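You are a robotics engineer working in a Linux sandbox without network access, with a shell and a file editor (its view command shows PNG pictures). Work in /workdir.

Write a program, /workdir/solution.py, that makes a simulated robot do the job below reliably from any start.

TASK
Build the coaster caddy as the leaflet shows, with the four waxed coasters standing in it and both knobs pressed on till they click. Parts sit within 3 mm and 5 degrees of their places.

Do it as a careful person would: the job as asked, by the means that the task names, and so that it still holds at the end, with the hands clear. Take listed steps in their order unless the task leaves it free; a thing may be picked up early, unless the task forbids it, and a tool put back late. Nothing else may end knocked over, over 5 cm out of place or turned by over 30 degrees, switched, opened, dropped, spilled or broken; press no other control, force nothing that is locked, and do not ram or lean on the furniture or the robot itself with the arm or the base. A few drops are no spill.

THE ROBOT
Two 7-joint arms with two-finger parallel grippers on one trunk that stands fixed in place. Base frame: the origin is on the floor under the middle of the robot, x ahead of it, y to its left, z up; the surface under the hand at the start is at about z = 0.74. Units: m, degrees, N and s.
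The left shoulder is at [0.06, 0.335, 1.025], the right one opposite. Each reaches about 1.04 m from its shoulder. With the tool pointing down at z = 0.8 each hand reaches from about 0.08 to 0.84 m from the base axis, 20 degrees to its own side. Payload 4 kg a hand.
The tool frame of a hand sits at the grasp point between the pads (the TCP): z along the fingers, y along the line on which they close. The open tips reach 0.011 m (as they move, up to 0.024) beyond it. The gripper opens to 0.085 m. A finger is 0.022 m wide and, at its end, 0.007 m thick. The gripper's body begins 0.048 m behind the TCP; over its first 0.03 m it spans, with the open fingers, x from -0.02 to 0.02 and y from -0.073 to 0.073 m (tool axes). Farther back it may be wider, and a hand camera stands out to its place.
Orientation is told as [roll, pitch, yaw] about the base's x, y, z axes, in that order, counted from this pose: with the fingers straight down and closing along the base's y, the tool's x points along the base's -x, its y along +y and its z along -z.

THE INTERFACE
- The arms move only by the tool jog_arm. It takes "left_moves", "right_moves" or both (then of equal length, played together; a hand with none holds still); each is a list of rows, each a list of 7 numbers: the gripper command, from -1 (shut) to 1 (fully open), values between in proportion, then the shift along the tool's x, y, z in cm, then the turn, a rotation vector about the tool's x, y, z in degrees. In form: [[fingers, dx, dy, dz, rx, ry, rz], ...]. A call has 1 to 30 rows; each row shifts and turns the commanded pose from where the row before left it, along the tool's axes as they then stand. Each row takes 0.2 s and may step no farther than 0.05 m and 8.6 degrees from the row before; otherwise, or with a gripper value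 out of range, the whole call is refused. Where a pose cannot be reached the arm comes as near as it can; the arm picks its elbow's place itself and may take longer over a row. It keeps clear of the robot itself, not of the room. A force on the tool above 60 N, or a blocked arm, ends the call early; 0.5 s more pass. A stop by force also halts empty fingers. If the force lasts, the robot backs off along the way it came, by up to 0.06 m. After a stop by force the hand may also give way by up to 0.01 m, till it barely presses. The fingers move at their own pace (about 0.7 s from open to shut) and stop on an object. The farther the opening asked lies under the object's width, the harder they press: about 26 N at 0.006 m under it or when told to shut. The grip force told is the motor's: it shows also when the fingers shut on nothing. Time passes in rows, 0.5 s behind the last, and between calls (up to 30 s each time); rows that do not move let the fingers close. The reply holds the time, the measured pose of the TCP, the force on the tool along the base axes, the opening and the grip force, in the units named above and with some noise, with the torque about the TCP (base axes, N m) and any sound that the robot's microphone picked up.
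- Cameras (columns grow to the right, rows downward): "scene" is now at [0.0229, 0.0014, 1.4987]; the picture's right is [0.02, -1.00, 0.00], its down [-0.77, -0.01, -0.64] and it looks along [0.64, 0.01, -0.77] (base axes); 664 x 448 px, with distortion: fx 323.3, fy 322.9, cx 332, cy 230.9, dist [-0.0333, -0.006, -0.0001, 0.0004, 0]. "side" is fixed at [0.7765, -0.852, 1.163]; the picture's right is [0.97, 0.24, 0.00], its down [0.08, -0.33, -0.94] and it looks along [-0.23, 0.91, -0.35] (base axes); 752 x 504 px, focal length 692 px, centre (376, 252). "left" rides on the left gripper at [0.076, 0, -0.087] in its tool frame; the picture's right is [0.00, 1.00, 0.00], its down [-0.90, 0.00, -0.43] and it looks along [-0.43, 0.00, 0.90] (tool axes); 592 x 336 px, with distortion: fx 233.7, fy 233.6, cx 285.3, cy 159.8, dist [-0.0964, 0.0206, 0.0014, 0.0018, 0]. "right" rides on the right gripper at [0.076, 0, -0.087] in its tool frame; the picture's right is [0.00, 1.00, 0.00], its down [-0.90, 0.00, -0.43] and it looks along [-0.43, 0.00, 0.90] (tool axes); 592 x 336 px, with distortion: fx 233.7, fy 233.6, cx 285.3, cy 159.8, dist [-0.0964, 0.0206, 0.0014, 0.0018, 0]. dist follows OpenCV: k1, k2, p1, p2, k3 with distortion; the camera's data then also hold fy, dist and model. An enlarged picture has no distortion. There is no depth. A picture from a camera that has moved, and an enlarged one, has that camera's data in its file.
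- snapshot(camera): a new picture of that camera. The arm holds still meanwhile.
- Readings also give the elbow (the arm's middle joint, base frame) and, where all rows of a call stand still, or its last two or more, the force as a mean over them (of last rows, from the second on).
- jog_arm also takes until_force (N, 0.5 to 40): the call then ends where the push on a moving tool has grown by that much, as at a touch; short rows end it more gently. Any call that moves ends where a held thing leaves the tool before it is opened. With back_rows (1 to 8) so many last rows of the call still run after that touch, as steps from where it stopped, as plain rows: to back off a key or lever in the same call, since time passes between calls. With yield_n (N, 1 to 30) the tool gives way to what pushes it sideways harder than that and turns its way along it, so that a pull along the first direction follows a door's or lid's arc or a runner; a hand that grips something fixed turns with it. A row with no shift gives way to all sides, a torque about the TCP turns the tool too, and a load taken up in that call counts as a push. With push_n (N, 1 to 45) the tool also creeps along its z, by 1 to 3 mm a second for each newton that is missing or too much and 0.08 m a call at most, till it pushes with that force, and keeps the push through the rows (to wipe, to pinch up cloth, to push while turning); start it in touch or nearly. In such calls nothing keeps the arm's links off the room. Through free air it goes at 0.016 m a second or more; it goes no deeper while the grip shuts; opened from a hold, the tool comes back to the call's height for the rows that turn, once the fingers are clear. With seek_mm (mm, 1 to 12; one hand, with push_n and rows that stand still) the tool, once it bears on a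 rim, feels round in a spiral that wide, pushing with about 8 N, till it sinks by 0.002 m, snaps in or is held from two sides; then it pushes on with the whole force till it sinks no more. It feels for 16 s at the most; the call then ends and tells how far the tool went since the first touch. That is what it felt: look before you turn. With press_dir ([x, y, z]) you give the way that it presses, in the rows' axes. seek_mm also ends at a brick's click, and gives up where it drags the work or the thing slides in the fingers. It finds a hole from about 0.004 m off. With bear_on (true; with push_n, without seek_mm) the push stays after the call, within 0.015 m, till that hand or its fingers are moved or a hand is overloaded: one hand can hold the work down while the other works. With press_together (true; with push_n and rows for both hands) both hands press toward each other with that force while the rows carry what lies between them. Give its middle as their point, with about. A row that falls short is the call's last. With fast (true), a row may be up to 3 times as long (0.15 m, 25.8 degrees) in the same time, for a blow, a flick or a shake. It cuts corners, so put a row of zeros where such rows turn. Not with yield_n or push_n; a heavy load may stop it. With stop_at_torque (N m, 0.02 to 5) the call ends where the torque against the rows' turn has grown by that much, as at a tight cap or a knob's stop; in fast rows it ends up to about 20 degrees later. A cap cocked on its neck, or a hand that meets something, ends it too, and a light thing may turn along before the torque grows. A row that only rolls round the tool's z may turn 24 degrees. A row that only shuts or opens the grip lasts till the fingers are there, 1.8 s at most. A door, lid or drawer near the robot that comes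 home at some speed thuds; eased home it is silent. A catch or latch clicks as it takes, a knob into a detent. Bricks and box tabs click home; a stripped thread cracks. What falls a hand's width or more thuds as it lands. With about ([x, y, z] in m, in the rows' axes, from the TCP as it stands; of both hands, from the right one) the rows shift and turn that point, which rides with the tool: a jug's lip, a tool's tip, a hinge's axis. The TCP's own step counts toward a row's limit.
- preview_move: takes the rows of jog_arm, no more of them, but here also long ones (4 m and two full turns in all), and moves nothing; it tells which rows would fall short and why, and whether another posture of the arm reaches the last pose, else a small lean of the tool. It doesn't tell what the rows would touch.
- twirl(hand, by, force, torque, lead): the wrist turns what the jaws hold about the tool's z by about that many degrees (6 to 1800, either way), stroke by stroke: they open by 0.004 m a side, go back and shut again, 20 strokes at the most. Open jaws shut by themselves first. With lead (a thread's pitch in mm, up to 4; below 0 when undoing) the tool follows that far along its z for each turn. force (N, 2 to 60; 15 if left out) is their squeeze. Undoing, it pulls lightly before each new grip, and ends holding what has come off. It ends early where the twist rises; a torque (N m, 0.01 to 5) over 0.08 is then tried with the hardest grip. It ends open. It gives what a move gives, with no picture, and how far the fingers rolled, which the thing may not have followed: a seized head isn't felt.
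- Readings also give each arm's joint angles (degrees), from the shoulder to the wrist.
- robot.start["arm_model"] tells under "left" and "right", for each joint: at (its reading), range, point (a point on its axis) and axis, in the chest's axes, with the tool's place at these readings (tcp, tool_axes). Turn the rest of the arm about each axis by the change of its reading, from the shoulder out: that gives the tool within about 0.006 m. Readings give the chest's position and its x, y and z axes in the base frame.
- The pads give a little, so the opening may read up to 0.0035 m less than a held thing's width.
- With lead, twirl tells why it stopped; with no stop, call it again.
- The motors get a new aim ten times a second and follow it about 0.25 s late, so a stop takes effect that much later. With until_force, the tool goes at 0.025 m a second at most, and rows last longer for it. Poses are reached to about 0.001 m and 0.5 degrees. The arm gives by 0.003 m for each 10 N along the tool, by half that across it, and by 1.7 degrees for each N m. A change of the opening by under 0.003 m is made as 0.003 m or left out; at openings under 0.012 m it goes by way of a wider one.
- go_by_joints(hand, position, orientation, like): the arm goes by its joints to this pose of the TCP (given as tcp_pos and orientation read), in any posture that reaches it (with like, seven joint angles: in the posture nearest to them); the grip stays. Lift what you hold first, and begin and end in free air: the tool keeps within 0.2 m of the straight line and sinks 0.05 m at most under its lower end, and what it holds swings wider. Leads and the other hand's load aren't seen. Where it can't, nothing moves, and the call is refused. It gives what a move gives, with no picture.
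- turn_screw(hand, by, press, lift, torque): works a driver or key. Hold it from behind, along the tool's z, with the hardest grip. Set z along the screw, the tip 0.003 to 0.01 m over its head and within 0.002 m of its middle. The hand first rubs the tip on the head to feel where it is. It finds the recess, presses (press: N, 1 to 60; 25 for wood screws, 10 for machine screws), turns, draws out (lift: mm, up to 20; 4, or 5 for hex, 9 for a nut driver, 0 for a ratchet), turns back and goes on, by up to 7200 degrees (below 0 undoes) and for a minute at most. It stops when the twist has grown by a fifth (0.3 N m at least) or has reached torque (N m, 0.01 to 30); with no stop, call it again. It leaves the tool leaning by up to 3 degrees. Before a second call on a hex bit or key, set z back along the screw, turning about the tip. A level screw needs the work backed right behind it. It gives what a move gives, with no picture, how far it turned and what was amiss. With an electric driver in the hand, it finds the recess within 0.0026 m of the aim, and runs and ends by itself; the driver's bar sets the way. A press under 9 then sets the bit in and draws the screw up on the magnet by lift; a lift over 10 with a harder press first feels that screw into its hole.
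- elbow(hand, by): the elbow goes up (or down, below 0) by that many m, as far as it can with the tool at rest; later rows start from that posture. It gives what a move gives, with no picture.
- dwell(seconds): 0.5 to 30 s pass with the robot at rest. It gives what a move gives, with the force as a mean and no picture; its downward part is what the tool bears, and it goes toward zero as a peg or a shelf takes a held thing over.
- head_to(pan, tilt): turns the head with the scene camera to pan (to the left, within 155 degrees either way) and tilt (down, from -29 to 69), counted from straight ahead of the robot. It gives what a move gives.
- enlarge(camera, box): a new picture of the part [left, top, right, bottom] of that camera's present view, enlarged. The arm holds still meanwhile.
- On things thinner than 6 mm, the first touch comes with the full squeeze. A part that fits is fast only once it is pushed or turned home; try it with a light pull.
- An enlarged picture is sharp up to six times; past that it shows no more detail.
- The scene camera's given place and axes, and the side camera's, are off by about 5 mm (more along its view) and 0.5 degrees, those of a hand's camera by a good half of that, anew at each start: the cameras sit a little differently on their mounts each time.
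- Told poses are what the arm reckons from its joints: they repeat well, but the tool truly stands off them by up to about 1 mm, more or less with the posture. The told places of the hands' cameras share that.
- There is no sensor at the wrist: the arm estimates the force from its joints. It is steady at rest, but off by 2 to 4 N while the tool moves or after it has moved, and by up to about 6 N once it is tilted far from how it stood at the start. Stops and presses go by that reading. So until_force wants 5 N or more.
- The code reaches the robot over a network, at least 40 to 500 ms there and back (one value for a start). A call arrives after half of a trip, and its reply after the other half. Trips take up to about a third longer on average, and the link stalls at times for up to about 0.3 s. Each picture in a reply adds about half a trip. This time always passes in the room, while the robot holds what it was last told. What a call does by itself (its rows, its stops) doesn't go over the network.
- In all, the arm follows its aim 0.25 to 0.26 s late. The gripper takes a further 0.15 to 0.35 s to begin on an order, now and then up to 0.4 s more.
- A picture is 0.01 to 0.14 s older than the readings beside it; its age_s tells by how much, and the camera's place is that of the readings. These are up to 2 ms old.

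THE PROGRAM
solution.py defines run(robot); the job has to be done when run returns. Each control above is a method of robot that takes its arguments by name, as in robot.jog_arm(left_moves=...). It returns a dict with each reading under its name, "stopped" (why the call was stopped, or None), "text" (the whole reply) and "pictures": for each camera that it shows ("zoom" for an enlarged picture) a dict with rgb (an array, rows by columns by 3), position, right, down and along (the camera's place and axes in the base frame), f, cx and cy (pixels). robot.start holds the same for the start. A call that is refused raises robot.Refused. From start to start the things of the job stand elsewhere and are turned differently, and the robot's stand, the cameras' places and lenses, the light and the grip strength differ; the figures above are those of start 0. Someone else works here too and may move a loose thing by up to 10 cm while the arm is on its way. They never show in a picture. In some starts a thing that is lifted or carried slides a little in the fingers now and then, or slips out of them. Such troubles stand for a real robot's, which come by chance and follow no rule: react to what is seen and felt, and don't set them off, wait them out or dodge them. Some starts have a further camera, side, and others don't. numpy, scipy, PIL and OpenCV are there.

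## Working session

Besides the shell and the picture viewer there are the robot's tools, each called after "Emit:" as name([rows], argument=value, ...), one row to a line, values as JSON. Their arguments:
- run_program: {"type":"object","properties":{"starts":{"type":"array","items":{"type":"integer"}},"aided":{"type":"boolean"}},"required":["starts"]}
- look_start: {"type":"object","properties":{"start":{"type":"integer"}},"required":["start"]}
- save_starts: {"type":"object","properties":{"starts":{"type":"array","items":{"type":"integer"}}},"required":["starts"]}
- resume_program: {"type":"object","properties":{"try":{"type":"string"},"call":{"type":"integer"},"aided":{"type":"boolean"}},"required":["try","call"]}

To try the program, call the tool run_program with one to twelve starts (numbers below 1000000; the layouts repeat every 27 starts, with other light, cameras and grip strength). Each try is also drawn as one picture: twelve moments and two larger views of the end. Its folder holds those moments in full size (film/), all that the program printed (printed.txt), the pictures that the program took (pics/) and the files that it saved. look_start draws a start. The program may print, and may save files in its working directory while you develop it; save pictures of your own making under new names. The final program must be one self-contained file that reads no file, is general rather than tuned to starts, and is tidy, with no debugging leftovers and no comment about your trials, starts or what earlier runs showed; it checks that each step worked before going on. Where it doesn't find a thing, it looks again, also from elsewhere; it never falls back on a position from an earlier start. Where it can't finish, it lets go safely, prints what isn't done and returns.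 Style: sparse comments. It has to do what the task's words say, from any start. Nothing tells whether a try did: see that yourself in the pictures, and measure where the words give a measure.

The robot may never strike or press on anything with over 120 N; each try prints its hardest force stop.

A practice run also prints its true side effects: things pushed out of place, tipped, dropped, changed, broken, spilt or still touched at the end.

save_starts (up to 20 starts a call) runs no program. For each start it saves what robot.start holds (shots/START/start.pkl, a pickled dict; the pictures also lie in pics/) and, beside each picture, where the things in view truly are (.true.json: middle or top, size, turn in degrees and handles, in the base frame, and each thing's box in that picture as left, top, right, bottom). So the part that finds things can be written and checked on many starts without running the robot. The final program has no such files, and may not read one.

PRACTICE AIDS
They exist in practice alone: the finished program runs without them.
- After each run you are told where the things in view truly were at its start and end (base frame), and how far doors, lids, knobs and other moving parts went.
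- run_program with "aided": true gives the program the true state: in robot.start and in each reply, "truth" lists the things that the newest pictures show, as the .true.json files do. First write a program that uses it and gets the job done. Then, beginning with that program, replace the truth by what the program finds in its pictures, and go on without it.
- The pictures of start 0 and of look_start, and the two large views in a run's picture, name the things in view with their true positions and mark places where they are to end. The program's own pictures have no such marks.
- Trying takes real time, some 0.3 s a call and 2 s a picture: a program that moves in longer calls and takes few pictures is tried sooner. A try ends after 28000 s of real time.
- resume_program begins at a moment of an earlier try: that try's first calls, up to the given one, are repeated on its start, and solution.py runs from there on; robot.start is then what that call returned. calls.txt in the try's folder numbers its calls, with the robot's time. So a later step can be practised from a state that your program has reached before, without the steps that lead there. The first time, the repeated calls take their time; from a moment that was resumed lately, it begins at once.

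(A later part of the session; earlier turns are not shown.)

```bash
cd /workdir && sed -n 300,570p dev/p5_job.py; cat dev/dbg.py mk.sh
```

```text
    def shift_plan(self, parts):
        """A way to set one of these parts down where it can be taken for fitting."""
        plans = [plan for part in parts for plan in self.roomy(self.takes(part, part.kind.grips + part.kind.spare_grips))]
        for plan in sorted(plans, key=lambda plan: plan.cost)[:8]:
            for P in self.free_spots(plan, plan.take(), inverse(plan.grip.T)):
                on = self.carry_way(plan, plan.take(), P @ plan.grip.T)[0]
                if self.can_travel(plan.arm, drawn_back(plan.take(), 0.06), [plan.take()] + on + [P @ plan.grip.T]):
                    return plan
        return None

    def choose(self, kind):
        parts = self.bench.loose_ones(kind)
        strays, laid_out = [part for part in parts if part.stray], [part for part in parts if not part.stray]
        if kind.wood == "pale":  # from the open end of their holder
            laid_out = sorted(laid_out, key=lambda part: gap(part.T, self.bench.base)[0])[:1]
        plan = self.seat_plan(strays) or self.shift_plan(strays) or self.seat_plan(laid_out) or self.shift_plan(laid_out)
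        if not plan:
            raise Trouble(f"the {kind.name} can't be reached")
        return plan

    # -------- the steps

    def approach(self, kind):
        """Brings a hand over a part of this kind and looks at it; None if things aren't as planned."""
        plan = self.choose(kind)
        before, self.spot = plan.part.T, plan.part.middle()
        self.travel(plan.arm, drawn_back(plan.take(), 0.06))
        if not self.bench.update(plan.arm.look(), plan.part):
            self.look_for_base()
        elif (plan.part in self.bench.loose and gap(before, plan.part.T)[0] < 0.03
              and self.bench.room(plan.take(), plan.grip.width + 0.016, plan.part) > 0.0):
            return plan
        return None

    def take(self, plan):
        arm, part, T = plan.arm, plan.part, plan.take()
        self.bench.loose.remove(part)
        arm.command = 2 * (plan.grip.width + 0.016) / OPEN - 1
        over = drawn_back(T, min(0.15, arm.T[2, 3] - T[2, 3]))
        self.move(arm, line(arm.aim, over, 0.01) + [over] * 3)
        self.move(arm, line(over, T, 0.005), until_force=10)
        arm.grip(0.0)
        if not -0.004 < arm.width - plan.grip.width < 0.002:
            raise Trouble(f"the fingers didn't close on the {part.kind.name}")
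        plan.G = inverse(arm.T) @ part.T @ plan.grip.rock
        plan.G, self.holding = plan.squared(), plan
        plan.watch = Watch(arm.look(), plan.load().moved(arm.T), self.bench.things())

    def seating(self, plan, height, offset=(0, 0)):
        """The tool pose that holds the part at this height over its seat."""
        goal = self.bench.base @ plan.seat @ shifted(plan.way_in(height), np.r_[offset, 0] * MM)
        T = goal @ inverse(plan.squared())
        return shifted(T, goal[:3, 3] - (T @ plan.G)[:3, 3])

    def standing(self, plan):
        """The held part's offset from its way in (mm) and its height over its seat."""
        at = apply(inverse(self.bench.base @ plan.seat), plan.held()[:3, 3]) - plan.part.kind.rest * UP
        return (at - plan.way_in(at[2])[:3, 3])[:2] / MM, at[2]

    def carry(self, plan):
        """Brings the held part over its seat, with a look before the narrow stretch."""
        arm = plan.arm
        for leg in range(6):
            hover = self.seating(plan, plan.part.kind.hover)
            distance, angle = gap(arm.T, hover)
            if leg and distance < 0.008 and angle < 8:
                return
            way, roomy, _ = self.carry_way(plan, arm.aim, hover)
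            self.move(arm, way[:roomy])
            if leg or len(way) - roomy < 4:
                self.move(arm, paced([arm.aim] + way[roomy:] + [hover], 0.005), until_force=9)
            self.sight(plan)
        raise Trouble(f"the {plan.part.kind.name} didn't get over its place")

    def feel_in(self, plan):
        """Lowers the held part; where it catches, tries likely places round about. True once it is home."""
        arm, kind = plan.arm, plan.part.kind
        gates = np.array(list(kind.gates)) * MM
        wanted = np.array([0.0, self.offsets.get((arm, plan.grip), 0.0)])
        aimed, height, caught, gate, odds = wanted, kind.hover, np.inf, None, None
        for _ in range(22):
            last = max([-0.006, *gates[gates + 0.004 < height] + 0.0025])
            steps = [height]
            while steps[-1] > last:
                near = any(-0.004 < steps[-1] - z < 0.005 for z in (*gates, 0.0, -0.004))
                steps.append(max(last, steps[-1] - (0.0012 if near else 0.004)))
            down = [self.seating(plan, z, aimed) for z in steps]
            lift = raised(arm.aim, max(0.0, down[0][2, 3] - arm.aim[2, 3]))
            stopped = arm.follow([lift] + line(lift, down[0], 0.002, 1) + down, until_force=7)
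            self.check_hold()
            at, height = self.standing(plan)
            if height < -0.003 - kind.rest:  # it gives way in the fingers, or nothing is under it
                return False
            if height < (4 + kind.slide) * MM and (stopped or last < 0):
                if kind is COASTER:
                    self.offsets[arm, plan.grip] = at[1]
                return True
            if stopped or height > last + 0.002:
                nearest = min(kind.gates, key=lambda z: abs(z - height / MM))
                if nearest == gate and height < caught - 0.004:  # it gives way in the fingers
                    return False
                if height < caught - 0.0025:
                    caught, gate, odds = height, nearest, Odds(wanted, kind.gates[nearest])
                if height < caught + 0.002:
                    odds.missed(at)
                wanted = odds.best()
                height += 0.0025
            aimed = wanted + np.clip(0.6 * (aimed - at), -1, 1)
        return False

    def insert(self, plan):
        for _ in range(3):
            self.carry(plan)
            if self.feel_in(plan):
                return
            offset, height = self.standing(plan)
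            hover = plan.part.kind.hover
            self.move(plan.arm, [self.seating(plan, z, offset) for z in np.arange(min(height, hover - 0.004) + 0.004, hover + 0.002, 0.004)])
        raise Trouble(f"the {plan.part.kind.name} didn't go home")

    def press(self, arm):
        """Presses down harder and harder; True at a click."""
        for force in (12, 22, 30):
            if "snap" not in arm.reply["text"]:
                arm.follow(line(arm.aim, raised(arm.aim, -0.0004 * force), 0.001), until_force=force)
        return "snap" in arm.reply["text"]

    def reach_in(self, arm, T):
        """Brings the shut fingers down to T."""
        if norm(T[:2, 3] - arm.aim[:2, 3]) > 0.02:
            self.travel(arm, T, -1.0)
        arm.grip(0.0)
        self.move(arm, line(arm.aim, raised(T, arm.aim[2, 3] - T[2, 3]), 0.008) + line(raised(T, arm.aim[2, 3] - T[2, 3]), raised(T, 0.025), 0.012))
        self.move(arm, line(arm.aim, T, 0.004), until_force=10)

    def press_from_above(self, plan):
        """Presses on a part's top with shut fingers; True if it is home."""
        arm, kind = plan.arm, plan.part.kind
        top = (apply(plan.grip.T, (0, 0, TIP))[0] * (kind is COASTER), 0, kind.shape.points()[:, 2].max())
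        touch = touching(self.goal(plan), apply(self.bench.base @ plan.seat, top), -UP)
        self.reach_in(arm, raised(touch, 0.008))
        arm.follow(line(arm.aim, raised(touch, -0.006), 0.0012), until_force=7)
        home = self.press(arm) if kind is KNOB else abs(arm.T[2, 3] - touch[2, 3]) < 0.0022
        self.move(arm, line(arm.aim, drawn_back(touch, 0.05), 0.008))
        return home

    def pushes(self, plan):
        """For each end of a rail, the tool's pose as it pushes the rail just past its seat; the handier end first."""
        found = []
        for end, lean in product((1, -1), (0, 12, 24, 36)):
            turned = pose(pitch=end * lean) @ tool((0, 0, 0), heading(plan.grip.T))
            T = self.bench.base @ plan.seat @ touching(turned, (end * 0.082, 0, 0.014), np.array([-end, 0, 0]))
            room = self.bench.room(T, 0.0, plan.part)
            found.append((plan.arm.lifting_strain(T) ** 2 + 3 * (1 - room / 0.012) ** 2 + abs(lean - 12) / 60, end, T))
        best = sorted((min((f for f in found if f[1] == end), key=lambda f: f[0]) for end in (1, -1)), key=lambda f: f[0])
        return [(end, T) for cost, end, T in best if cost < 4 or cost == best[0][0]]

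    def push_along(self, plan, pushes):
        """Pushes a rail that lies in its slots to and fro till it is home."""
        arm = plan.arm
        for end, T in (pushes * 3)[:3]:
            out = end * 0.011 * (self.bench.base @ plan.seat)[:3, 0]
            start = shifted(T, out + 0.011 * UP)
            self.reach_in(arm, start)
            arm.follow(line(arm.aim, T, 0.0012), until_force=9)
            self.move(arm, line(arm.aim, shifted(T, out), 0.004) + line(shifted(T, out), raised(start, 0.04), 0.01))
            if self.press_from_above(plan):
                return True
        return False

    def let_go(self, arm):
        self.holding = None
        arm.grip(arm.width + (0.005 if abs(arm.width - 0.015) < 0.002 else 0.012))
        self.move(arm, line(arm.aim, drawn_back(arm.aim, 0.07), 0.008))

    def put_down(self, plan):
        """Stands the held part on a free spot of the bench; the bench squares it if it hangs askew."""
        arm, part = plan.arm, plan.part
        for P in self.free_spots(plan, arm.aim, plan.G):
            T = P @ inverse(plan.G)
            way = self.carry_way(plan, arm.aim, T)[0]
            if arm.can_follow(way + [T]):
                self.move(arm, way)
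                arm.follow(line(arm.aim, raised(T, -0.012), 0.002), until_force=12 if plan.slid else 6)
                self.check_hold()
                part.T, part.rough, part.stray = P, False, True
                self.bench.loose.append(part)
                self.let_go(arm)
                return
        raise Trouble(f"there is no place to put the {part.kind.name} down")

    def sits_right(self, plan):
        plan.arm.grip(0.05)
        picture, bench, shape = plan.arm.look(), self.bench, plan.part.kind.shape
        base_seen = bench.check_base(picture, shape.moved(bench.base @ plan.seat))
        found = fit([picture], Guess(shape, bench.base @ plan.seat, spread(0.7, 0.7, 4, 0.5, 1, 0.5)), bench.things())
        return base_seen and found.change[2] < 0.003 and found.match > 0.45

    def fit_one(self, kind):
        plan = self.approach(kind)
        if not plan:
            return
        self.take(plan)
        if plan.seat is None:
            self.put_down(plan)
            return
        pushes = self.pushes(plan) if kind is RAIL else None
        plan.lead = pushes[0][0] if pushes else plan.lead
        self.insert(plan)
        clicked = kind is KNOB and self.press(plan.arm)
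        self.let_go(plan.arm)
        plan.part.T = plan.seat
        if kind is RAIL:
            home = self.push_along(plan, pushes)
        else:
            home = (clicked if kind is KNOB else self.sits_right(plan)) or self.press_from_above(plan)
        if not home:
            raise Trouble(f"the {kind.name} doesn't sit right")
        self.bench.fitted.append(plan.part)
        self.spot = None

    def free_hands(self):
        if self.holding:
            self.put_down(self.holding)
        for arm in self.arms:
            if arm.command < 0 and arm.width > 0.004 and arm.command < 2 * arm.width / OPEN - 1.2:
                self.let_go(arm)

    def do_step(self, kind):
        trouble = Trouble(f"the {kind.name} couldn't be taken")
        for _ in range(len(kind.seats) + 9):
            try:
                self.free_hands()
                if self.bench.missing(kind) and (self.spot is not None or not self.bench.loose_ones(kind)):
                    self.look_for(kind)
                if self.bench.free_seats(kind):
                    self.fit_one(kind)
            except self.failures as failure:
                trouble = failure
            if not self.bench.free_seats(kind):
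                return
        raise trouble

    def finish(self):
        for step in [self.free_hands] + [partial(self.park, arm) for arm in self.arms]:
            try:
                step()
            except self.failures as failure:
                print("The hands aren't clear:", failure)

    def build(self):
        self.survey()
        for kind in STEPS:
            self.do_step(kind)


def run(robot):
    job = Job(robot)
    try:
        job.build()
    except job.failures as failure:
        print(f"Stopped: {failure}. Not fitted:",
              ", ".join(f"{len(job.bench.free_seats(kind))} x {kind.name}" for kind in STEPS if job.bench.free_seats(kind)))
    job.finish()


# ---- development hooks (not part of the final program)
import pickle, time, traceback
_L = open("log.txt", "w")
_T0 = time.time()
np.set_printoptions(precision=2, suppress=True, linewidth=220)
def LOG(*a):
    print("%4.0f" % (time.time() - _T0), *a, file=_L, flush=True)
def _show(v): return np.r_[v[:3] * 1000, np.degrees(v[3:])]
def _p(T): return "(%.1f %.1f %.1f | %s)" % (*(T[:3, 3] * 1000), np.round(Rotation.from_matrix(T[:3, :3]).as_euler("xyz", degrees=True), 1))
_N = [0, 0]
_JOB = [None]
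class _Spy:
    def __init__(s, robot):
        s._r = robot; s.start = robot.start; s.Refused = robot.Refused; s.truth = robot.start.get("truth")
    def __getattr__(s, name):
        f = getattr(s._r, name)
        def call(**k):
            _N[0] += 1
            try:
                r = f(**k)
            except s.Refused as e:
                LOG("  #%d" % _N[0], name, "REFUSED", e); raise
            if name == "jog_arm":
                side = "left" if "left_moves" in k else "right"
                extra = {a: b for a, b in k.items() if not a.endswith("moves")}
                known = ("clock", "left_", "right_", "chest", "head", "left joints", "right joints")
                rest = [l for l in r["text"].split("\n") if l.strip() and not l.startswith(known) and not l.startswith("truth")]
                LOG("  #%d t%.0f" % (_N[0], r["clock"]), side[0], len(k[side + "_moves"]), extra or "", r[side + "_tcp_pos"], r[side + "_orientation"], "F", r[side + "_force"], "w", r[side + "_gripper_width"], "J", np.round(r[side + "_joint angles"]).astype(int), "STOP" if r["stopped"] else "", " ".join(rest).replace("the force on the tool changed by as much as was asked; the commanded pose now lies on the row's line, as far along as the tool got", "F")[:400])
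            elif name == "preview_move":
                LOG("  #%d" % _N[0], "preview", r["text"][:160].replace("\n", " "))
            elif name in ("snapshot", "enlarge"):
                s.truth = r.get("truth")
                LOG("  #%d" % _N[0], name, k.get("camera"))
            return r
        return call
def _wrap(cls, name, after):
    f = getattr(cls, name)
    def g(self, *a, **k):
        r = f(self, *a, **k); after(self, r, *a); return r
    setattr(cls, name, g)
def _state(tag, picture):
    job = _JOB[0]; b = job.bench
    st = dict(tag=tag, call=_N[0], data=picture.data, T=picture.T, hand=[(a.side, a.T, a.width) for a in job.arms], base=b.base, fixed=dict(b.fixed), rough=set(b.rough),
              loose=[(p.kind.name, p.T, p.rough) for p in b.loose], fitted=[(p.kind.name, p.T) for p in b.fitted],
              held=job.holding and (job.holding.arm.side, job.holding.part.kind.name, job.holding.G), row=b.row, spot=job.spot, truth=job.robot.truth)
    pickle.dump(st, open("p%03d.pkl" % _N[0], "wb"))
_wrap(Arm, "look", lambda s, r: _state(s.side, r))
_wrap(Job, "overview", lambda s, r, *a: _state("scene", r))
_wrap(Arm, "calibrate", lambda s, r, *a: LOG("calibrate", s.side, round(r, 2), _show(untwist(inverse(CAMERA) @ s.camera))))
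_wrap(Job, "choose", lambda s, r, *a: LOG("PLAN", r.part.kind.name, r.arm.side, "cost %.2f" % r.cost, "part", _p(r.part.T), "grip", _p(r.grip.T @ DOWN), "rock %.0f" % gap(r.grip.rock, np.eye(4))[1], "seat", r.seat is not None and _p(r.seat), r.tilt))
_fit = fit
def fit(pictures, guess, *a, **k):
    r = _fit(pictures, guess, *a, **k)
    import sys
    caller = sys._getframe(1).f_code.co_name
    if caller == "refit": caller = sys._getframe(2).f_code.co_name
    if caller not in ("detect", "<genexpr>", "follow_slide", "tried"):
        LOG("    fit", caller, "sup %.2f m %.2f n %d" % (r.support, r.match, r.seen), "chg", _show(r.change), _p(r.T))
    return r
def _truth(s, r, *a):
    for t in s.robot.truth or []:
        if "caddy" in t["name"] and "leaflet" not in t["name"] or "waxed" in t["name"]:
            b = s.bench.base
            if norm(np.array(t["centre"][:2]) - b[:2, 3]) < 0.09:
                LOG("      true", t["name"], np.round(apply(inverse(b), t["centre"]) * 1000, 1), "yaw", round(wrap(t["yaw"] - heading(b)), 1), "tilt", t["tilt"])
_wrap(Job, "sits_right", _truth)
def _held_truth(s, r, *a):
    arm, part, G = a[0].arm, a[0].part, a[0].G
    mid = {"end piece": 0.071, "rail": 0.011, "coaster": 0.0475, "handle bar": 0.006, "knob": 0.011}[part.kind.name]
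    c = apply(arm.T @ G, (0, 0, mid))
    ts = [t for t in s.robot.truth or [] if part.kind.name in t["name"]]
    if ts:
        t = min(ts, key=lambda t: norm(t["centre"] - c))
        LOG("      HELD true-believed", np.round((t["centre"] - c) @ (arm.T @ G)[:3, :3] * 1000, 1), "tilt", t["tilt"])
_wrap(Watch, "slid", lambda s, r, *a: LOG("    SLIDE" if r else "    held", "[ %d ] weight %.2f" % (not r, s.weight.sum())))
_wrap(Arm, "go_home", lambda s, r, *a: LOG("NOTE home", s.side, s.joints, s.reply["stopped"], _p(s.T)))
_sight = Job.sight
def _sight2(self, plan):
    try: _sight(self, plan)
    finally: _held_truth(self, None, plan)
Job.sight = _sight2
def _touched(s, r, plan):
    LOG("NOTE touch", r); s.robot.snapshot(camera=plan.arm.side) if s.robot.truth else 0; _truth(s, r)
_wrap(Job, "press_from_above", _touched)
_wrap(Job, "pushes", lambda s, r, *a: LOG("NOTE pushes", [(e, _p(T @ DOWN)) for e, T in r]))
_wrap(Job, "standing", lambda s, r, *a: LOG("      at", r[0], "h %.1f" % (r[1] * 1000)))
_KINDS = {k.name: k for k in STEPS}
def _dump(job):
    b = job.bench
    pickle.dump(dict(base=b.base, fixed=b.fixed, rough=b.rough, row=b.row, keep_off=[(q.planes, q.wire) for q in b.keep_off.solids],
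                     loose=[(p.kind.name, p.T, p.rough, p.stray) for p in b.loose], fitted=[(p.kind.name, p.T) for p in b.fitted], spot=job.spot,
                     arms=[(a.camera, a.aim, a.command) for a in job.arms]), open("s%03d.pkl" % _N[0], "wb"))
    LOG("STATE at call", _N[0])
def _restore(job, st):
    b = job.bench
    b.base, b.fixed, b.rough, b.keep_off = st["base"], st["fixed"], st["rough"], Shape([Solid(*q) for q in st["keep_off"]])
    b.row = st["row"]
    job.spot = st.get("spot"); b.loose = [Part(_KINDS[n], *r) for n, *r in st["loose"]]; b.fitted = [Part(_KINDS[n], T) for n, T in st["fitted"]]
    for a, v in zip(job.arms, st["arms"]): a.camera, a.aim, a.command = v
_fit_one = Job.fit_one
def _fit_one2(self, kind):
    _dump(self); return _fit_one(self, kind)
Job.fit_one = _fit_one2
def _located(s, r, pictures, kind, spot):
    b = s
    LOG("LOCATED", kind.name, r, "loose", [(_p(p.T), np.round(p.middle() * 1000, 1)) for p in b.loose if p.stray], "fitted", len(b.fitted))
    LOG("      truth", [(t["centre"], t.get("yaw"), t.get("tilt")) for t in _JOB[0].robot.truth or [] if kind.name in t["name"]])
_wrap(Bench, "find_stray", _located)
_loc = locate
def locate(*a):
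    r = _loc(*a); LOG("  locate", r and "score %.2f match %.2f n %d %s" % (r.score, r.match, r.seen, _p(r.T))); return r
_step = Job.do_step
Job.do_step = lambda self, kind: self.bench.free_seats(kind) and _step(self, kind)
_init = Job.__init__
def _init2(self, robot):
    _JOB[0] = self; _init(self, robot)
Job.__init__ = _init2
_tinit = Trouble.__init__
Trouble.__init__ = lambda s, *a: ("couldn't be taken" in a[0] or LOG("TROUBLE", *a), _tinit(s, *a))[1]
_run = run
def run(robot):
    spy = _Spy(robot)
    _run(spy)
    if _JOB[0].bench.free_seats(KNOB) and spy.truth:
        for cam in ("left", "right", "scene"):
            r = spy.snapshot(camera=cam)
            LOG("FINAL", cam, [(t["name"], t["centre"], t.get("yaw"), t.get("tilt")) for t in r["truth"] if "caddy" in t["name"] or "waxed" in t["name"]])
    LOG("end")
#!/bin/sh
# ./mk.sh [final]
cd /workdir
if [ "$1" = final ]; then cat dev/p[0-9]_*.py > solution.py; else cat dev/p[0-9]_*.py dev/dbg.py > solution.py; fi
python3 -m py_compile solution.py && wc -l solution.py
```

```bash
cd /workdir && ./mk.sh
```

```text
1969 solution.py
```

Emit:
run_program(starts=[2,19,8,11,58,65,62,13,14,15,16,17], aided=true)

```text
start 2: the program ran to its end; ended at 915 s after 405 calls; force stops 0; side effects: none; picture: runs/026_start2/film.png
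truly, at the start (base frame, m): caddy base middle [0.647, 0.034, 0.75], turned 131.0 degrees; waxed coaster middle [0.45, 0.236, 0.792], turned 45.0 degrees; waxed coaster middle [0.482, 0.204, 0.792], turned 45.0 degrees; waxed coaster middle [0.515, 0.171, 0.792], turned 45.0 degrees; waxed coaster middle [0.547, 0.139, 0.792], turned 45.0 degrees; caddy end piece middle [0.783, -0.098, 0.83], turned -45.0 degrees; caddy rail middle [0.43, -0.032, 0.751], turned -39.0 degrees; caddy end piece middle [0.829, -0.143, 0.83], turned -45.0 degrees; caddy rail middle [0.484, -0.001, 0.751], turned -55.0 degrees; caddy handle bar middle [0.612, -0.143, 0.746], turned -71.0 degrees; caddy knob middle [0.736, -0.094, 0.751], turned 158.0 degrees; caddy knob middle [0.894, -0.059, 0.751], turned -170.0 degrees; coaster caddy leaflet middle [0.771, 0.196, 0.873], turned -44.0 degrees; red hose plug middle [0.9, -0.271, 0.747], turned -45.0 degrees; red trainer hose middle [0.881, -0.382, 0.744]
truly, at the end (base frame, m): caddy base middle [0.639, 0.027, 0.75], turned 131.0 degrees; waxed coaster middle [0.665, -0.003, 0.793], turned 42.0 degrees; waxed coaster middle [0.649, 0.017, 0.793], turned 41.0 degrees; waxed coaster middle [0.632, 0.037, 0.793], turned 41.0 degrees; waxed coaster middle [0.614, 0.057, 0.793], turned 41.0 degrees; caddy end piece middle [0.596, 0.076, 0.831], turned -49.0 degrees; caddy rail middle [0.681, 0.063, 0.787], turned -49.0 degrees; caddy end piece middle [0.683, -0.023, 0.831], turned -49.0 degrees; caddy rail middle [0.597, -0.009, 0.787], turned -49.0 degrees; caddy handle bar middle [0.639, 0.026, 0.898], turned -49.0 degrees; caddy knob middle [0.736, -0.094, 0.751], turned 158.0 degrees; caddy knob middle [0.683, -0.023, 0.915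], turned -154.0 degrees
Stopped: the right hand was stopped: the pose is out of reach. Not fitted: 1 x knob

start 19: the program ran to its end; ended at 789 s after 357 calls; force stops 0; side effects: none; picture: runs/026_start19/film.png
truly, at the start (base frame, m): caddy base middle [0.65, 0.012, 0.75], turned -145.0 degrees; waxed coaster middle [0.45, 0.236, 0.792], turned 45.0 degrees; waxed coaster middle [0.482, 0.204, 0.792], turned 45.0 degrees; waxed coaster middle [0.515, 0.171, 0.792], turned 45.0 degrees; waxed coaster middle [0.547, 0.139, 0.792], turned 45.0 degrees; caddy end piece middle [0.783, -0.098, 0.83], turned -45.0 degrees; caddy rail middle [0.394, 0.052, 0.751], turned -59.0 degrees; caddy end piece middle [0.829, -0.143, 0.83], turned -45.0 degrees; caddy rail middle [0.443, 0.114, 0.751], turned -30.0 degrees; caddy handle bar middle [0.586, -0.137, 0.746], turned -27.0 degrees; caddy knob middle [0.843, -0.255, 0.751], turned 95.0 degrees; caddy knob middle [0.711, -0.214, 0.751], turned -78.0 degrees; coaster caddy leaflet middle [0.815, 0.163, 0.873], turned -45.0 degrees
truly, at the end (base frame, m): caddy base middle [0.649, 0.022, 0.75], turned -145.0 degrees; waxed coaster middle [0.618, 0.0, 0.793], turned 125.0 degrees; waxed coaster middle [0.639, 0.014, 0.793], turned 125.0 degrees; waxed coaster middle [0.66, 0.029, 0.793], turned 125.0 degrees; waxed coaster middle [0.681, 0.044, 0.793], turned 125.0 degrees; caddy end piece middle [0.595, -0.015, 0.831], turned 35.0 degrees; caddy rail middle [0.617, 0.068, 0.787], turned 35.0 degrees; caddy end piece middle [0.703, 0.06, 0.831], turned 35.0 degrees; caddy rail middle [0.68, -0.023, 0.787], turned 35.0 degrees; caddy handle bar middle [0.649, 0.023, 0.898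], turned 35.0 degrees; caddy knob middle [0.703, 0.06, 0.915], turned 102.0 degrees; caddy knob middle [0.595, -0.015, 0.915], turned -43.0 degrees

start 8: the program ran to its end; ended at 799 s after 375 calls; force stops 0; side effects: none; picture: runs/026_start8/film.png
truly, at the start (base frame, m): caddy base middle [0.403, -0.169, 0.75], turned -65.0 degrees; waxed coaster middle [0.435, 0.149, 0.792], turned 0.0 degrees; waxed coaster middle [0.435, 0.103, 0.792], turned 0.0 degrees; waxed coaster middle [0.435, 0.057, 0.792], turned 0.0 degrees; waxed coaster middle [0.435, 0.011, 0.792], turned 0.0 degrees; caddy end piece middle [0.435, -0.323, 0.83], turned -90.0 degrees; caddy rail middle [0.256, 0.03, 0.751], turned -84.0 degrees; caddy end piece middle [0.435, -0.387, 0.83], turned -90.0 degrees; caddy rail middle [0.311, 0.041, 0.751], turned 77.0 degrees; caddy handle bar middle [0.249, -0.444, 0.746], turned 93.0 degrees; caddy knob middle [0.46, -0.483, 0.751], turned 130.0 degrees; caddy knob middle [0.324, -0.371, 0.751], turned -129.0 degrees; red hose plug middle [0.395, -0.528, 0.747], turned -90.0 degrees; red hose plug middle [0.395, -0.582, 0.747], turned -90.0 degrees; green hose plug middle [0.395, -0.64, 0.747], turned -90.0 degrees; green hose plug middle [0.395, -0.694, 0.747], turned -90.0 degrees
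truly, at the end (base frame, m): caddy base middle [0.395, -0.174, 0.75], turned -66.0 degrees; waxed coaster middle [0.411, -0.21, 0.793], turned 24.0 degrees; waxed coaster middle [0.401, -0.186, 0.793], turned 24.0 degrees; waxed coaster middle [0.39, -0.163, 0.793], turned 24.0 degrees; waxed coaster middle [0.38, -0.138, 0.793], turned 24.0 degrees; caddy end piece middle [0.369, -0.114, 0.831], turned -66.0 degrees; caddy rail middle [0.345, -0.197, 0.787], turned -66.0 degrees; caddy end piece middle [0.422, -0.235, 0.831], turned -66.0 degrees; caddy rail middle [0.446, -0.152, 0.787], turned 114.0 degrees; caddy handle bar middle [0.395, -0.175, 0.898], turned 114.0 degrees; caddy knob middle [0.422, -0.235, 0.915], turned 159.0 degrees; caddy knob middle [0.369, -0.114, 0.915], turned -141.0 degrees; green trainer hose middle [0.303, -0.705, 0.744]; red trainer hose middle [0.303, -0.593, 0.744]; green hose plug middle [0.395, -0.694, 0.747], turned -90.0 degrees; green hose plug middle [0.395, -0.64, 0.747], turned -90.0 degrees

start 11: the program ran to its end; ended at 689 s after 332 calls; force stops 0; side effects: none; picture: runs/026_start11/film.png
truly, at the start (base frame, m): caddy base middle [0.532, 0.032, 0.75], turned -90.0 degrees; waxed coaster middle [0.535, 0.299, 0.792], turned 0.0 degrees; waxed coaster middle [0.535, 0.253, 0.792], turned 0.0 degrees; waxed coaster middle [0.535, 0.207, 0.792], turned 0.0 degrees; waxed coaster middle [0.535, 0.161, 0.792], turned 0.0 degrees; caddy end piece middle [0.535, -0.173, 0.83], turned -90.0 degrees; caddy rail middle [0.372, 0.139, 0.751], turned -92.0 degrees; caddy end piece middle [0.535, -0.237, 0.83], turned -90.0 degrees; caddy rail middle [0.422, 0.196, 0.751], turned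 -85.0 degrees; caddy handle bar middle [0.393, -0.072, 0.746], turned -61.0 degrees; caddy knob middle [0.51, -0.307, 0.751], turned 37.0 degrees; caddy knob middle [0.515, -0.107, 0.751], turned -90.0 degrees; coaster caddy leaflet middle [0.72, -0.014, 0.873], turned -89.0 degrees; red hose plug middle [0.495, -0.378, 0.747], turned -90.0 degrees; red hose plug middle [0.495, -0.432, 0.747], turned -90.0 degrees; red trainer hose middle [0.403, -0.443, 0.744]
truly, at the end (base frame, m): caddy base middle [0.524, 0.039, 0.75], turned -91.0 degrees; waxed coaster middle [0.524, 0.001, 0.793], turned -1.0 degrees; waxed coaster middle [0.524, 0.026, 0.793], turned -1.0 degrees; waxed coaster middle [0.525, 0.052, 0.793], turned -1.0 degrees; waxed coaster middle [0.525, 0.078, 0.793], turned -1.0 degrees; caddy end piece middle [0.526, 0.106, 0.831], turned -91.0 degrees; caddy rail middle [0.469, 0.041, 0.787], turned -91.0 degrees; caddy end piece middle [0.522, -0.026, 0.831], turned -91.0 degrees; caddy rail middle [0.579, 0.039, 0.787], turned -92.0 degrees; caddy handle bar middle [0.524, 0.039, 0.898], turned -91.0 degrees; caddy knob middle [0.522, -0.027, 0.915], turned 73.0 degrees; caddy knob middle [0.526, 0.106, 0.915], turned -103.0 degrees

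start 58: the program ran to its end; ended at 676 s after 322 calls; force stops 0; side effects: none; picture: runs/026_start58/film.png
truly, at the start (base frame, m): caddy base middle [0.529, -0.089, 0.75], turned 90.0 degrees; waxed coaster middle [0.535, 0.249, 0.792], turned 0.0 degrees; waxed coaster middle [0.535, 0.203, 0.792], turned 0.0 degrees; waxed coaster middle [0.535, 0.157, 0.792], turned 0.0 degrees; waxed coaster middle [0.535, 0.111, 0.792], turned 0.0 degrees; caddy end piece middle [0.535, -0.223, 0.83], turned -90.0 degrees; caddy rail middle [0.354, 0.12, 0.751], turned -108.0 degrees; caddy end piece middle [0.535, -0.287, 0.83], turned -90.0 degrees; caddy rail middle [0.417, 0.179, 0.751], turned -90.0 degrees; caddy handle bar middle [0.388, -0.089, 0.746], turned -105.0 degrees; caddy knob middle [0.499, 0.054, 0.751], turned 51.0 degrees; caddy knob middle [0.379, -0.201, 0.751], turned 13.0 degrees; coaster caddy leaflet middle [0.725, -0.031, 0.873], turned -89.0 degrees; red hose plug middle [0.495, -0.428, 0.747], turned -90.0 degrees; red hose plug middle [0.495, -0.482, 0.747], turned -90.0 degrees; red trainer hose middle [0.403, -0.493, 0.744]
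truly, at the end (base frame, m): caddy base middle [0.517, -0.082, 0.75], turned 91.0 degrees; waxed coaster middle [0.518, -0.121, 0.793], turned 1.0 degrees; waxed coaster middle [0.517, -0.095, 0.793], turned 1.0 degrees; waxed coaster middle [0.517, -0.069, 0.793], turned 1.0 degrees; waxed coaster middle [0.517, -0.043, 0.793], turned 1.0 degrees; caddy end piece middle [0.516, -0.016, 0.831], turned -89.0 degrees; caddy rail middle [0.462, -0.083, 0.787], turned -89.0 degrees; caddy end piece middle [0.518, -0.148, 0.831], turned -89.0 degrees; caddy rail middle [0.572, -0.081, 0.787], turned -89.0 degrees; caddy handle bar middle [0.517, -0.083, 0.898], turned -89.0 degrees; caddy knob middle [0.518, -0.148, 0.915], turned 18.0 degrees; caddy knob middle [0.516, -0.016, 0.915], turned 44.0 degrees

start 65: the program ran to its end; ended at 623 s after 301 calls; force stops 0; side effects: none; picture: runs/026_start65/film.png
truly, at the start (base frame, m): caddy base middle [0.532, 0.032, 0.75], turned -90.0 degrees; waxed coaster middle [0.535, 0.299, 0.792], turned 0.0 degrees; waxed coaster middle [0.535, 0.253, 0.792], turned 0.0 degrees; waxed coaster middle [0.535, 0.207, 0.792], turned 0.0 degrees; waxed coaster middle [0.535, 0.161, 0.792], turned 0.0 degrees; caddy end piece middle [0.535, -0.173, 0.83], turned -90.0 degrees; caddy rail middle [0.372, 0.139, 0.751], turned -92.0 degrees; caddy end piece middle [0.535, -0.237, 0.83], turned -90.0 degrees; caddy rail middle [0.422, 0.196, 0.751], turned -85.0 degrees; caddy handle bar middle [0.393, -0.072, 0.746], turned -61.0 degrees; caddy knob middle [0.51, -0.307, 0.751], turned 37.0 degrees; caddy knob middle [0.515, -0.107, 0.751], turned -90.0 degrees; coaster caddy leaflet middle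 [0.72, -0.014, 0.873], turned -89.0 degrees
truly, at the end (base frame, m): caddy base middle [0.522, 0.033, 0.75], turned -91.0 degrees; waxed coaster middle [0.522, -0.006, 0.793], turned 0.0 degrees; waxed coaster middle [0.522, 0.02, 0.793], turned 0.0 degrees; waxed coaster middle [0.523, 0.046, 0.793], turned -1.0 degrees; waxed coaster middle [0.523, 0.072, 0.793], turned -1.0 degrees; caddy end piece middle [0.522, 0.099, 0.831], turned -90.0 degrees; caddy rail middle [0.467, 0.033, 0.787], turned -90.0 degrees; caddy end piece middle [0.522, -0.033, 0.831], turned -90.0 degrees; caddy rail middle [0.577, 0.033, 0.787], turned -90.0 degrees; caddy handle bar middle [0.522, 0.033, 0.898], turned -90.0 degrees; caddy knob middle [0.522, 0.099, 0.915], turned 67.0 degrees; caddy knob middle [0.522, -0.033, 0.915], turned -92.0 degrees

start 62: the program ran to its end; ended at 665 s after 294 calls; force stops 0; side effects: none; picture: runs/026_start62/film.png
truly, at the start (base frame, m): caddy base middle [0.403, -0.169, 0.75], turned -65.0 degrees; waxed coaster middle [0.435, 0.149, 0.792], turned 0.0 degrees; waxed coaster middle [0.435, 0.103, 0.792], turned 0.0 degrees; waxed coaster middle [0.435, 0.057, 0.792], turned 0.0 degrees; waxed coaster middle [0.435, 0.011, 0.792], turned 0.0 degrees; caddy end piece middle [0.435, -0.323, 0.83], turned -90.0 degrees; caddy rail middle [0.256, 0.03, 0.751], turned -84.0 degrees; caddy end piece middle [0.435, -0.387, 0.83], turned -90.0 degrees; caddy rail middle [0.311, 0.041, 0.751], turned 77.0 degrees; caddy handle bar middle [0.249, -0.444, 0.746], turned 93.0 degrees; caddy knob middle [0.46, -0.483, 0.751], turned 130.0 degrees; caddy knob middle [0.324, -0.371, 0.751], turned -129.0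 degrees; red hose plug middle [0.395, -0.528, 0.747], turned -90.0 degrees; coaster caddy leaflet middle [0.64, -0.114, 0.873], turned -93.0 degrees; red hose plug middle [0.395, -0.582, 0.747], turned -90.0 degrees; red trainer hose middle [0.303, -0.593, 0.744]
truly, at the end (base frame, m): caddy base middle [0.405, -0.172, 0.75], turned -67.0 degrees; waxed coaster middle [0.421, -0.208, 0.793], turned 24.0 degrees; waxed coaster middle [0.411, -0.184, 0.793], turned 23.0 degrees; waxed coaster middle [0.4, -0.16, 0.793], turned 23.0 degrees; waxed coaster middle [0.39, -0.136, 0.793], turned 23.0 degrees; caddy end piece middle [0.38, -0.112, 0.831], turned -67.0 degrees; caddy rail middle [0.355, -0.194, 0.787], turned -67.0 degrees; caddy end piece middle [0.431, -0.232, 0.831], turned -67.0 degrees; caddy rail middle [0.456, -0.151, 0.787], turned 113.0 degrees; caddy handle bar middle [0.405, -0.172, 0.898], turned 113.0 degrees; caddy knob middle [0.431, -0.232, 0.915], turned 155.0 degrees; caddy knob middle [0.38, -0.112, 0.915], turned -138.0 degrees; green trainer hose middle [0.303, -0.705, 0.744]; red trainer hose middle [0.303, -0.593, 0.744]; green hose plug middle [0.395, -0.694, 0.747], turned -90.0 degrees; green hose plug middle [0.395, -0.64, 0.747], turned -90.0 degrees

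start 13: the program ran to its end; ended at 259 s after 120 calls; force stops 0; side effects: none; picture: runs/026_start13/film.png
truly, at the start (base frame, m): caddy base middle [0.449, -0.134, 0.75], turned -100.0 degrees; waxed coaster middle [0.435, 0.199, 0.792], turned 0.0 degrees; waxed coaster middle [0.435, 0.153, 0.792], turned 0.0 degrees; waxed coaster middle [0.435, 0.107, 0.792], turned 0.0 degrees; waxed coaster middle [0.435, 0.061, 0.792], turned 0.0 degrees; caddy end piece middle [0.435, -0.273, 0.83], turned -90.0 degrees; caddy rail middle [0.271, 0.123, 0.751], turned -65.0 degrees; caddy end piece middle [0.435, -0.337, 0.83], turned -90.0 degrees; caddy rail middle [0.34, 0.06, 0.751], turned -89.0 degrees; caddy handle bar middle [0.29, -0.096, 0.746], turned -90.0 degrees; caddy knob middle [0.304, -0.23, 0.751], turned 146.0 degrees; caddy knob middle [0.234, -0.079, 0.751], turned -170.0 degrees; coaster caddy leaflet middle [0.646, -0.056, 0.873], turned -89.0 degrees; red hose plug middle [0.395, -0.478, 0.747], turned -90.0 degrees
truly, at the end (base frame, m): caddy base middle [0.449, -0.136, 0.75], turned -99.0 degrees; waxed coaster middle [0.435, 0.199, 0.792], turned 0.0 degrees; waxed coaster middle [0.435, 0.153, 0.792], turned 0.0 degrees; waxed coaster middle [0.435, 0.107, 0.792], turned 0.0 degrees; waxed coaster middle [0.435, 0.061, 0.792], turned 0.0 degrees; caddy end piece middle [0.459, -0.07, 0.831], turned -99.0 degrees; caddy rail middle [0.394, -0.128, 0.787], turned -99.0 degrees; caddy end piece middle [0.438, -0.201, 0.831], turned -99.0 degrees; caddy rail middle [0.365, -0.052, 0.745], turned -94.0 degrees; caddy handle bar middle [0.29, -0.096, 0.746], turned -90.0 degrees; caddy knob middle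 [0.304, -0.23, 0.751], turned 146.0 degrees; caddy knob middle [0.234, -0.079, 0.751], turned -170.0 degrees; green trainer hose middle [0.303, -0.655, 0.744]; red trainer hose middle [0.303, -0.543, 0.744]; green hose plug middle [0.395, -0.644, 0.747], turned -90.0 degrees
Stopped: the rail can't be reached. Not fitted: 1 x rail, 4 x coaster, 1 x handle bar, 2 x knob

start 14: the program ran to its end; ended at 923 s after 398 calls; force stops 0; side effects: none; picture: runs/026_start14/film.png
truly, at the start (base frame, m): caddy base middle [0.627, -0.101, 0.75], turned -100.0 degrees; waxed coaster middle [0.635, 0.199, 0.792], turned 0.0 degrees; waxed coaster middle [0.635, 0.153, 0.792], turned 0.0 degrees; waxed coaster middle [0.635, 0.107, 0.792], turned 0.0 degrees; waxed coaster middle [0.635, 0.061, 0.792], turned 0.0 degrees; caddy end piece middle [0.635, -0.273, 0.83], turned -90.0 degrees; caddy rail middle [0.456, 0.126, 0.751], turned -85.0 degrees; caddy end piece middle [0.635, -0.337, 0.83], turned -90.0 degrees; caddy rail middle [0.535, 0.096, 0.751], turned -93.0 degrees; caddy handle bar middle [0.494, -0.154, 0.746], turned 100.0 degrees; caddy knob middle [0.749, -0.363, 0.751], turned -60.0 degrees; caddy knob middle [0.531, -0.272, 0.751], turned -50.0 degrees; red hose plug middle [0.595, -0.478, 0.747], turned -90.0 degrees; coaster caddy leaflet middle [0.845, -0.071, 0.873], turned -88.0 degrees; red hose plug middle [0.595, -0.532, 0.747], turned -90.0 degrees; red trainer hose middle [0.503, -0.543, 0.744]
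truly, at the end (base frame, m): caddy base middle [0.645, -0.044, 0.75], turned -90.0 degrees; waxed coaster middle [0.644, -0.083, 0.8], turned 0.0 degrees; waxed coaster middle [0.646, -0.058, 0.793], turned 0.0 degrees; waxed coaster middle [0.646, -0.032, 0.793], turned 0.0 degrees; waxed coaster middle [0.646, -0.005, 0.793], turned 0.0 degrees; caddy end piece middle [0.645, 0.021, 0.831], turned -90.0 degrees; caddy rail middle [0.59, -0.045, 0.787], turned -90.0 degrees; caddy end piece middle [0.645, -0.111, 0.831], turned -90.0 degrees; caddy rail middle [0.701, -0.044, 0.787], turned -90.0 degrees; caddy handle bar middle [0.645, -0.045, 0.898], turned 90.0 degrees; caddy knob middle [0.645, 0.022, 0.915], turned -27.0 degrees; caddy knob middle [0.645, -0.111, 0.915], turned -45.0 degrees

start 15: the program ran to its end; ended at 692 s after 324 calls; force stops 0; side effects: none; picture: runs/026_start15/film.png
truly, at the start (base frame, m): caddy base middle [0.435, -0.215, 0.75], turned 6.0 degrees; waxed coaster middle [0.435, 0.099, 0.792], turned 0.0 degrees; waxed coaster middle [0.435, 0.053, 0.792], turned 0.0 degrees; waxed coaster middle [0.435, 0.007, 0.792], turned 0.0 degrees; waxed coaster middle [0.435, -0.039, 0.792], turned 0.0 degrees; caddy end piece middle [0.435, -0.373, 0.83], turned -90.0 degrees; caddy rail middle [0.259, 0.021, 0.751], turned -78.0 degrees; caddy end piece middle [0.435, -0.437, 0.83], turned -90.0 degrees; caddy rail middle [0.323, 0.039, 0.751], turned -104.0 degrees; caddy handle bar middle [0.294, -0.338, 0.746], turned -81.0 degrees; caddy knob middle [0.446, -0.49, 0.751], turned 148.0 degrees; caddy knob middle [0.251, -0.494, 0.751], turned 120.0 degrees; coaster caddy leaflet middle [0.643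, -0.189, 0.873], turned -89.0 degrees; red hose plug middle [0.395, -0.578, 0.747], turned -90.0 degrees; red hose plug middle [0.395, -0.632, 0.747], turned -90.0 degrees; green hose plug middle [0.395, -0.69, 0.747], turned -90.0 degrees
truly, at the end (base frame, m): caddy base middle [0.441, -0.219, 0.75], turned 4.0 degrees; waxed coaster middle [0.402, -0.222, 0.793], turned -85.0 degrees; waxed coaster middle [0.428, -0.219, 0.793], turned -86.0 degrees; waxed coaster middle [0.454, -0.218, 0.793], turned -86.0 degrees; waxed coaster middle [0.48, -0.216, 0.793], turned -86.0 degrees; caddy end piece middle [0.507, -0.214, 0.831], turned 4.0 degrees; caddy rail middle [0.438, -0.164, 0.787], turned -176.0 degrees; caddy end piece middle [0.376, -0.224, 0.831], turned 4.0 degrees; caddy rail middle [0.445, -0.274, 0.787], turned -176.0 degrees; caddy handle bar middle [0.441, -0.219, 0.898], turned 4.0 degrees; caddy knob middle [0.507, -0.214, 0.915], turned 179.0 degrees; caddy knob middle [0.376, -0.224, 0.916], turned 152.0 degrees; green trainer hose middle [0.303, -0.755, 0.744]; red trainer hose middle [0.303, -0.643, 0.744]; green hose plug middle [0.395, -0.744, 0.747], turned -90.0 degrees; green hose plug middle [0.395, -0.69, 0.747], turned -90.0 degrees

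start 16: the program ran to its end; ended at 660 s after 310 calls; force stops 0; side effects: none; picture: runs/026_start16/film.png
truly, at the start (base frame, m): caddy base middle [0.447, -0.208, 0.75], turned -97.0 degrees; waxed coaster middle [0.485, 0.149, 0.792], turned 0.0 degrees; waxed coaster middle [0.485, 0.103, 0.792], turned 0.0 degrees; waxed coaster middle [0.485, 0.057, 0.792], turned 0.0 degrees; waxed coaster middle [0.485, 0.011, 0.792], turned 0.0 degrees; caddy end piece middle [0.485, -0.323, 0.83], turned -90.0 degrees; caddy rail middle [0.291, -0.089, 0.751], turned 96.0 degrees; caddy end piece middle [0.485, -0.387, 0.83], turned -90.0 degrees; caddy rail middle [0.376, 0.075, 0.751], turned -73.0 degrees; caddy handle bar middle [0.34, -0.15, 0.746], turned -90.0 degrees; caddy knob middle [0.299, -0.37, 0.751], turned 160.0 degrees; caddy knob middle [0.348, -0.355, 0.751], turned -164.0 degrees; red hose plug middle [0.445, -0.528, 0.747], turned -90.0 degrees; red hose plug middle [0.445, -0.582, 0.747], turned -90.0 degrees; green hose plug middle [0.445, -0.64, 0.747], turned -90.0 degrees; coaster caddy leaflet middle [0.679, -0.168, 0.873], turned -92.0 degrees
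truly, at the end (base frame, m): caddy base middle [0.44, -0.209, 0.75], turned -97.0 degrees; waxed coaster middle [0.435, -0.248, 0.793], turned -7.0 degrees; waxed coaster middle [0.439, -0.223, 0.793], turned -7.0 degrees; waxed coaster middle [0.442, -0.196, 0.793], turned -7.0 degrees; waxed coaster middle [0.445, -0.17, 0.793], turned -7.0 degrees; caddy end piece middle [0.448, -0.144, 0.831], turned -97.0 degrees; caddy rail middle [0.385, -0.203, 0.787], turned 83.0 degrees; caddy end piece middle [0.431, -0.275, 0.831], turned -97.0 degrees; caddy rail middle [0.495, -0.216, 0.787], turned -97.0 degrees; caddy handle bar middle [0.44, -0.21, 0.898], turned -97.0 degrees; caddy knob middle [0.448, -0.144, 0.915], turned 126.0 degrees; caddy knob middle [0.431, -0.276, 0.915], turned -142.0 degrees; green trainer hose middle [0.353, -0.705, 0.744]; red trainer hose middle [0.353, -0.593, 0.744]

start 17: the program ran to its end; ended at 2859 s after 1336 calls; force stops 0; side effects: none; picture: runs/026_start17/film.png
truly, at the start (base frame, m): caddy base middle [0.595, 0.102, 0.75], turned -48.0 degrees; waxed coaster middle [0.379, 0.307, 0.792], turned 45.0 degrees; waxed coaster middle [0.412, 0.274, 0.792], turned 45.0 degrees; waxed coaster middle [0.444, 0.242, 0.792], turned 45.0 degrees; waxed coaster middle [0.477, 0.209, 0.792], turned 45.0 degrees; caddy end piece middle [0.713, -0.027, 0.83], turned -45.0 degrees; caddy rail middle [0.351, 0.1, 0.751], turned 128.0 degrees; caddy end piece middle [0.758, -0.072, 0.83], turned -45.0 degrees; caddy rail middle [0.553, -0.043, 0.751], turned -56.0 degrees; caddy handle bar middle [0.702, -0.169, 0.746], turned 142.0 degrees; caddy knob middle [0.693, -0.231, 0.751], turned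 40.0 degrees; caddy knob middle [0.852, -0.021, 0.751], turned -123.0 degrees; coaster caddy leaflet middle [0.74, 0.24, 0.873], turned -46.0 degrees
truly, at the end (base frame, m): caddy base middle [0.595, 0.101, 0.75], turned -48.0 degrees; waxed coaster middle [0.379, 0.307, 0.792], turned 45.0 degrees; waxed coaster middle [0.412, 0.274, 0.792], turned 45.0 degrees; waxed coaster middle [0.444, 0.242, 0.792], turned 45.0 degrees; waxed coaster middle [0.477, 0.209, 0.792], turned 45.0 degrees; caddy end piece middle [0.551, 0.149, 0.831], turned -48.0 degrees; caddy rail middle [0.636, 0.137, 0.787], turned 133.0 degrees; caddy end piece middle [0.64, 0.052, 0.831], turned -48.0 degrees; caddy rail middle [0.555, 0.064, 0.787], turned -48.0 degrees; caddy handle bar middle [0.702, -0.169, 0.746], turned 142.0 degrees; caddy knob middle [0.693, -0.231, 0.751], turned 40.0 degrees; caddy knob middle [0.852, -0.021, 0.751], turned -123.0 degrees
Stopped: the coaster wasn't found. Not fitted: 4 x coaster, 1 x handle bar, 2 x knob
```

```bash
cd /workdir && python3 dev/sum.py 026 | sed -e 's/![a-z ]*couldn.t be taken!//g' | cut -c1-700; cat dev/sum.py; cat dev/lg.sh dev/pk.sh
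```

```text
026_start2 Er2 Er2 Rr2 Rl2 Cl4 Cl5 Cl4 Cl !the coaster slipped out!  Cl4 Hl2 Kr2* Kr !the right hand was stopped: the pose is out of reach!  Kr !the right hand was stopped: the pose is out of reach!  Kr !the right hand was stopped: the pose is out of reach!  Kr !the right hand was stopped: the pose is out of reach!  Kr !the right hand was stopped: the pose is out of reach!  Kr !the right hand was stopped: the pose is out of reach!  Kr !the right hand was stopped: the pose is out of reach!  Kr !the right hand was stopped: the pose is out of reach!  Kr !the right hand was stopped: the pose is out of reach!  Kr !the right hand was stopped: the pose is out of reach!  | 770 end
026_start8 Er2 Er2 Rr~ !the rail slid in the fingers!  Rl2 Rl2 Cl5 Cl~ !the coaster slid in the fingers!  Cl !the left hand was stopped: the pose is out of reach!  Cl !the left hand was stopped: the pose is out of reach!  Cl4 Cl4 Cl5 Hl2 Kr4* Kr3* | 624 end
026_start11 Er2 Er2 Rr2 Rr2 Cr6 Cr14 Cr4 Cl~ !the coaster slid in the fingers!  Cl4 Hl2 Kr3* Kr2* | 567 end
026_start13 Er2 Er2 Rr2 Rr !the rail slipped out!  !the rail can't be reached!  !the rail can't be reached!  !the rail can't be reached!  !the rail can't be reached!  !the rail can't be reached!  !the rail can't be reached!  !the rail can't be reached!  !the rail can't be reached!  !the rail can't be reached!  | 227 end
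026_start14 Er~ !the end piece slid in the fingers!  Er Er2 Er2 Rr2 Rr2 Cr4 Cr32 Cr11 Cl8 Hr !the handle bar slipped out!  Hr2 Kr4* Kr3* | 716 end
026_start15 Er2 Er2 Rr2 Rr2 Cr4 Cr5 Cr14 Cr5 Hl2 Kr9* Kr2* | 598 end
026_start16 Er2 Er~ !the end piece slid in the fingers!  Er2 Rr2 Rr2 Cr4 Cl4 Cl4 Cl4 Hl2 Kr2* Kr3* | 559 end
026_start17 Er2 Er2 Rr2 Rl2 Cl !the coaster wasn't found!  !the coaster wasn't found!  !the coaster wasn't found!  !the coaster wasn't found!  !the coaster wasn't found!  !the coaster wasn't found!  !the coaster wasn't found!  !the coaster wasn't found!  !the coaster wasn't found!  !the coaster wasn't found!  !the coaster wasn't found!  !the coaster wasn't found!  | 1887 end
026_start19 Er2 Er El2 Rl2 Rr2 Cl5 Cl4 Cl6 Cl9 Hl Hl2 Kr2* Kr !the right hand was stopped: the pose is out of reach!  Kr2* | 594 end
026_start58 Er2 Er2 Rr2 Rr2 Cr~ !the coaster slid in the fingers!  Cr4 Cr5 Cr11 Cl4 Hl2 Kl2* Kr4* | 564 end
026_start62 Er2 Er2 Rr2 Rr2 Cr4 Cr4 Cl4 Cl4 Hl2 Kr2* Kr2* | 536 end
026_start65 Er2 Er2 Rr2 Rr2 Cr4 Cr13 Cr5 Cl4 Hl5 Kl3* Kr2* | 506 end
# sum.py RUNPREFIX: one line per part
import sys,glob,re
for d in sorted(glob.glob('/workdir/runs/%s*'%sys.argv[1]),key=lambda d:int(d.split('start')[1])):
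    out=[];cur=None
    for l in open(d+'/log.txt'):
        if ' PLAN ' in l:
            m=re.search(r'PLAN (.*) (left|right) cost',l); cur=[m.group(1)[0].upper()+m.group(2)[0],0,'']; out.append(cur)
        elif cur is None: 
            if 'TROUBLE' in l: out.append(['!'+l.split('TROUBLE')[1].strip(),0,''])
            continue
        elif '   at [' in l: cur[1]+=1
        elif 'SLIDE' in l: cur[2]+='~'
        elif 'TROUBLE' in l: cur[2]+=' !'+l.split('TROUBLE')[1].strip()+'! '
        elif 'heard' in l and 'snap' in l: cur[2]+='*'
        last=l
    print(d.split('/')[-1],' '.join('%s%s%s'%(a,b or '',c) for a,b,c in out),'|',last.strip()[:12])
#!/bin/sh
# compact view of a log: lg.sh RUN [from] [to]
sed -e 's/ J \[[^]]*\]//' -e 's/ err \[[^]]*\]//' -e 's/  */ /g' -e 's/, /,/g' /workdir/runs/$1/log.txt | sed -n "${2:-1},${3:-\$}p" | cut -c1-${W:-260}
#!/bin/sh
# pk.sh RUN PATTERN [lines]: pecks and checks from the first line that matches
grep -e PLAN -e " at \[" -e SLIDE -e HELD -e "true caddy" -e "true waxed" -e sits_right -e TROUBLE -e "held \[" -e snapshot -e LOCATED -e locate -e DROP -e NOTE /workdir/runs/$1/log.txt | sed -e 's/  */ /g' | cut -c1-170 | awk "/$2/{p=1} p" | sed -e 's/^ *[0-9]* at \[ */[/' | awk '/^\[/{printf "%s ",$0;next}{print "\n"$0}' | grep -v '^$' | head -${3:-40} | cut -c1-${W:-700}
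```

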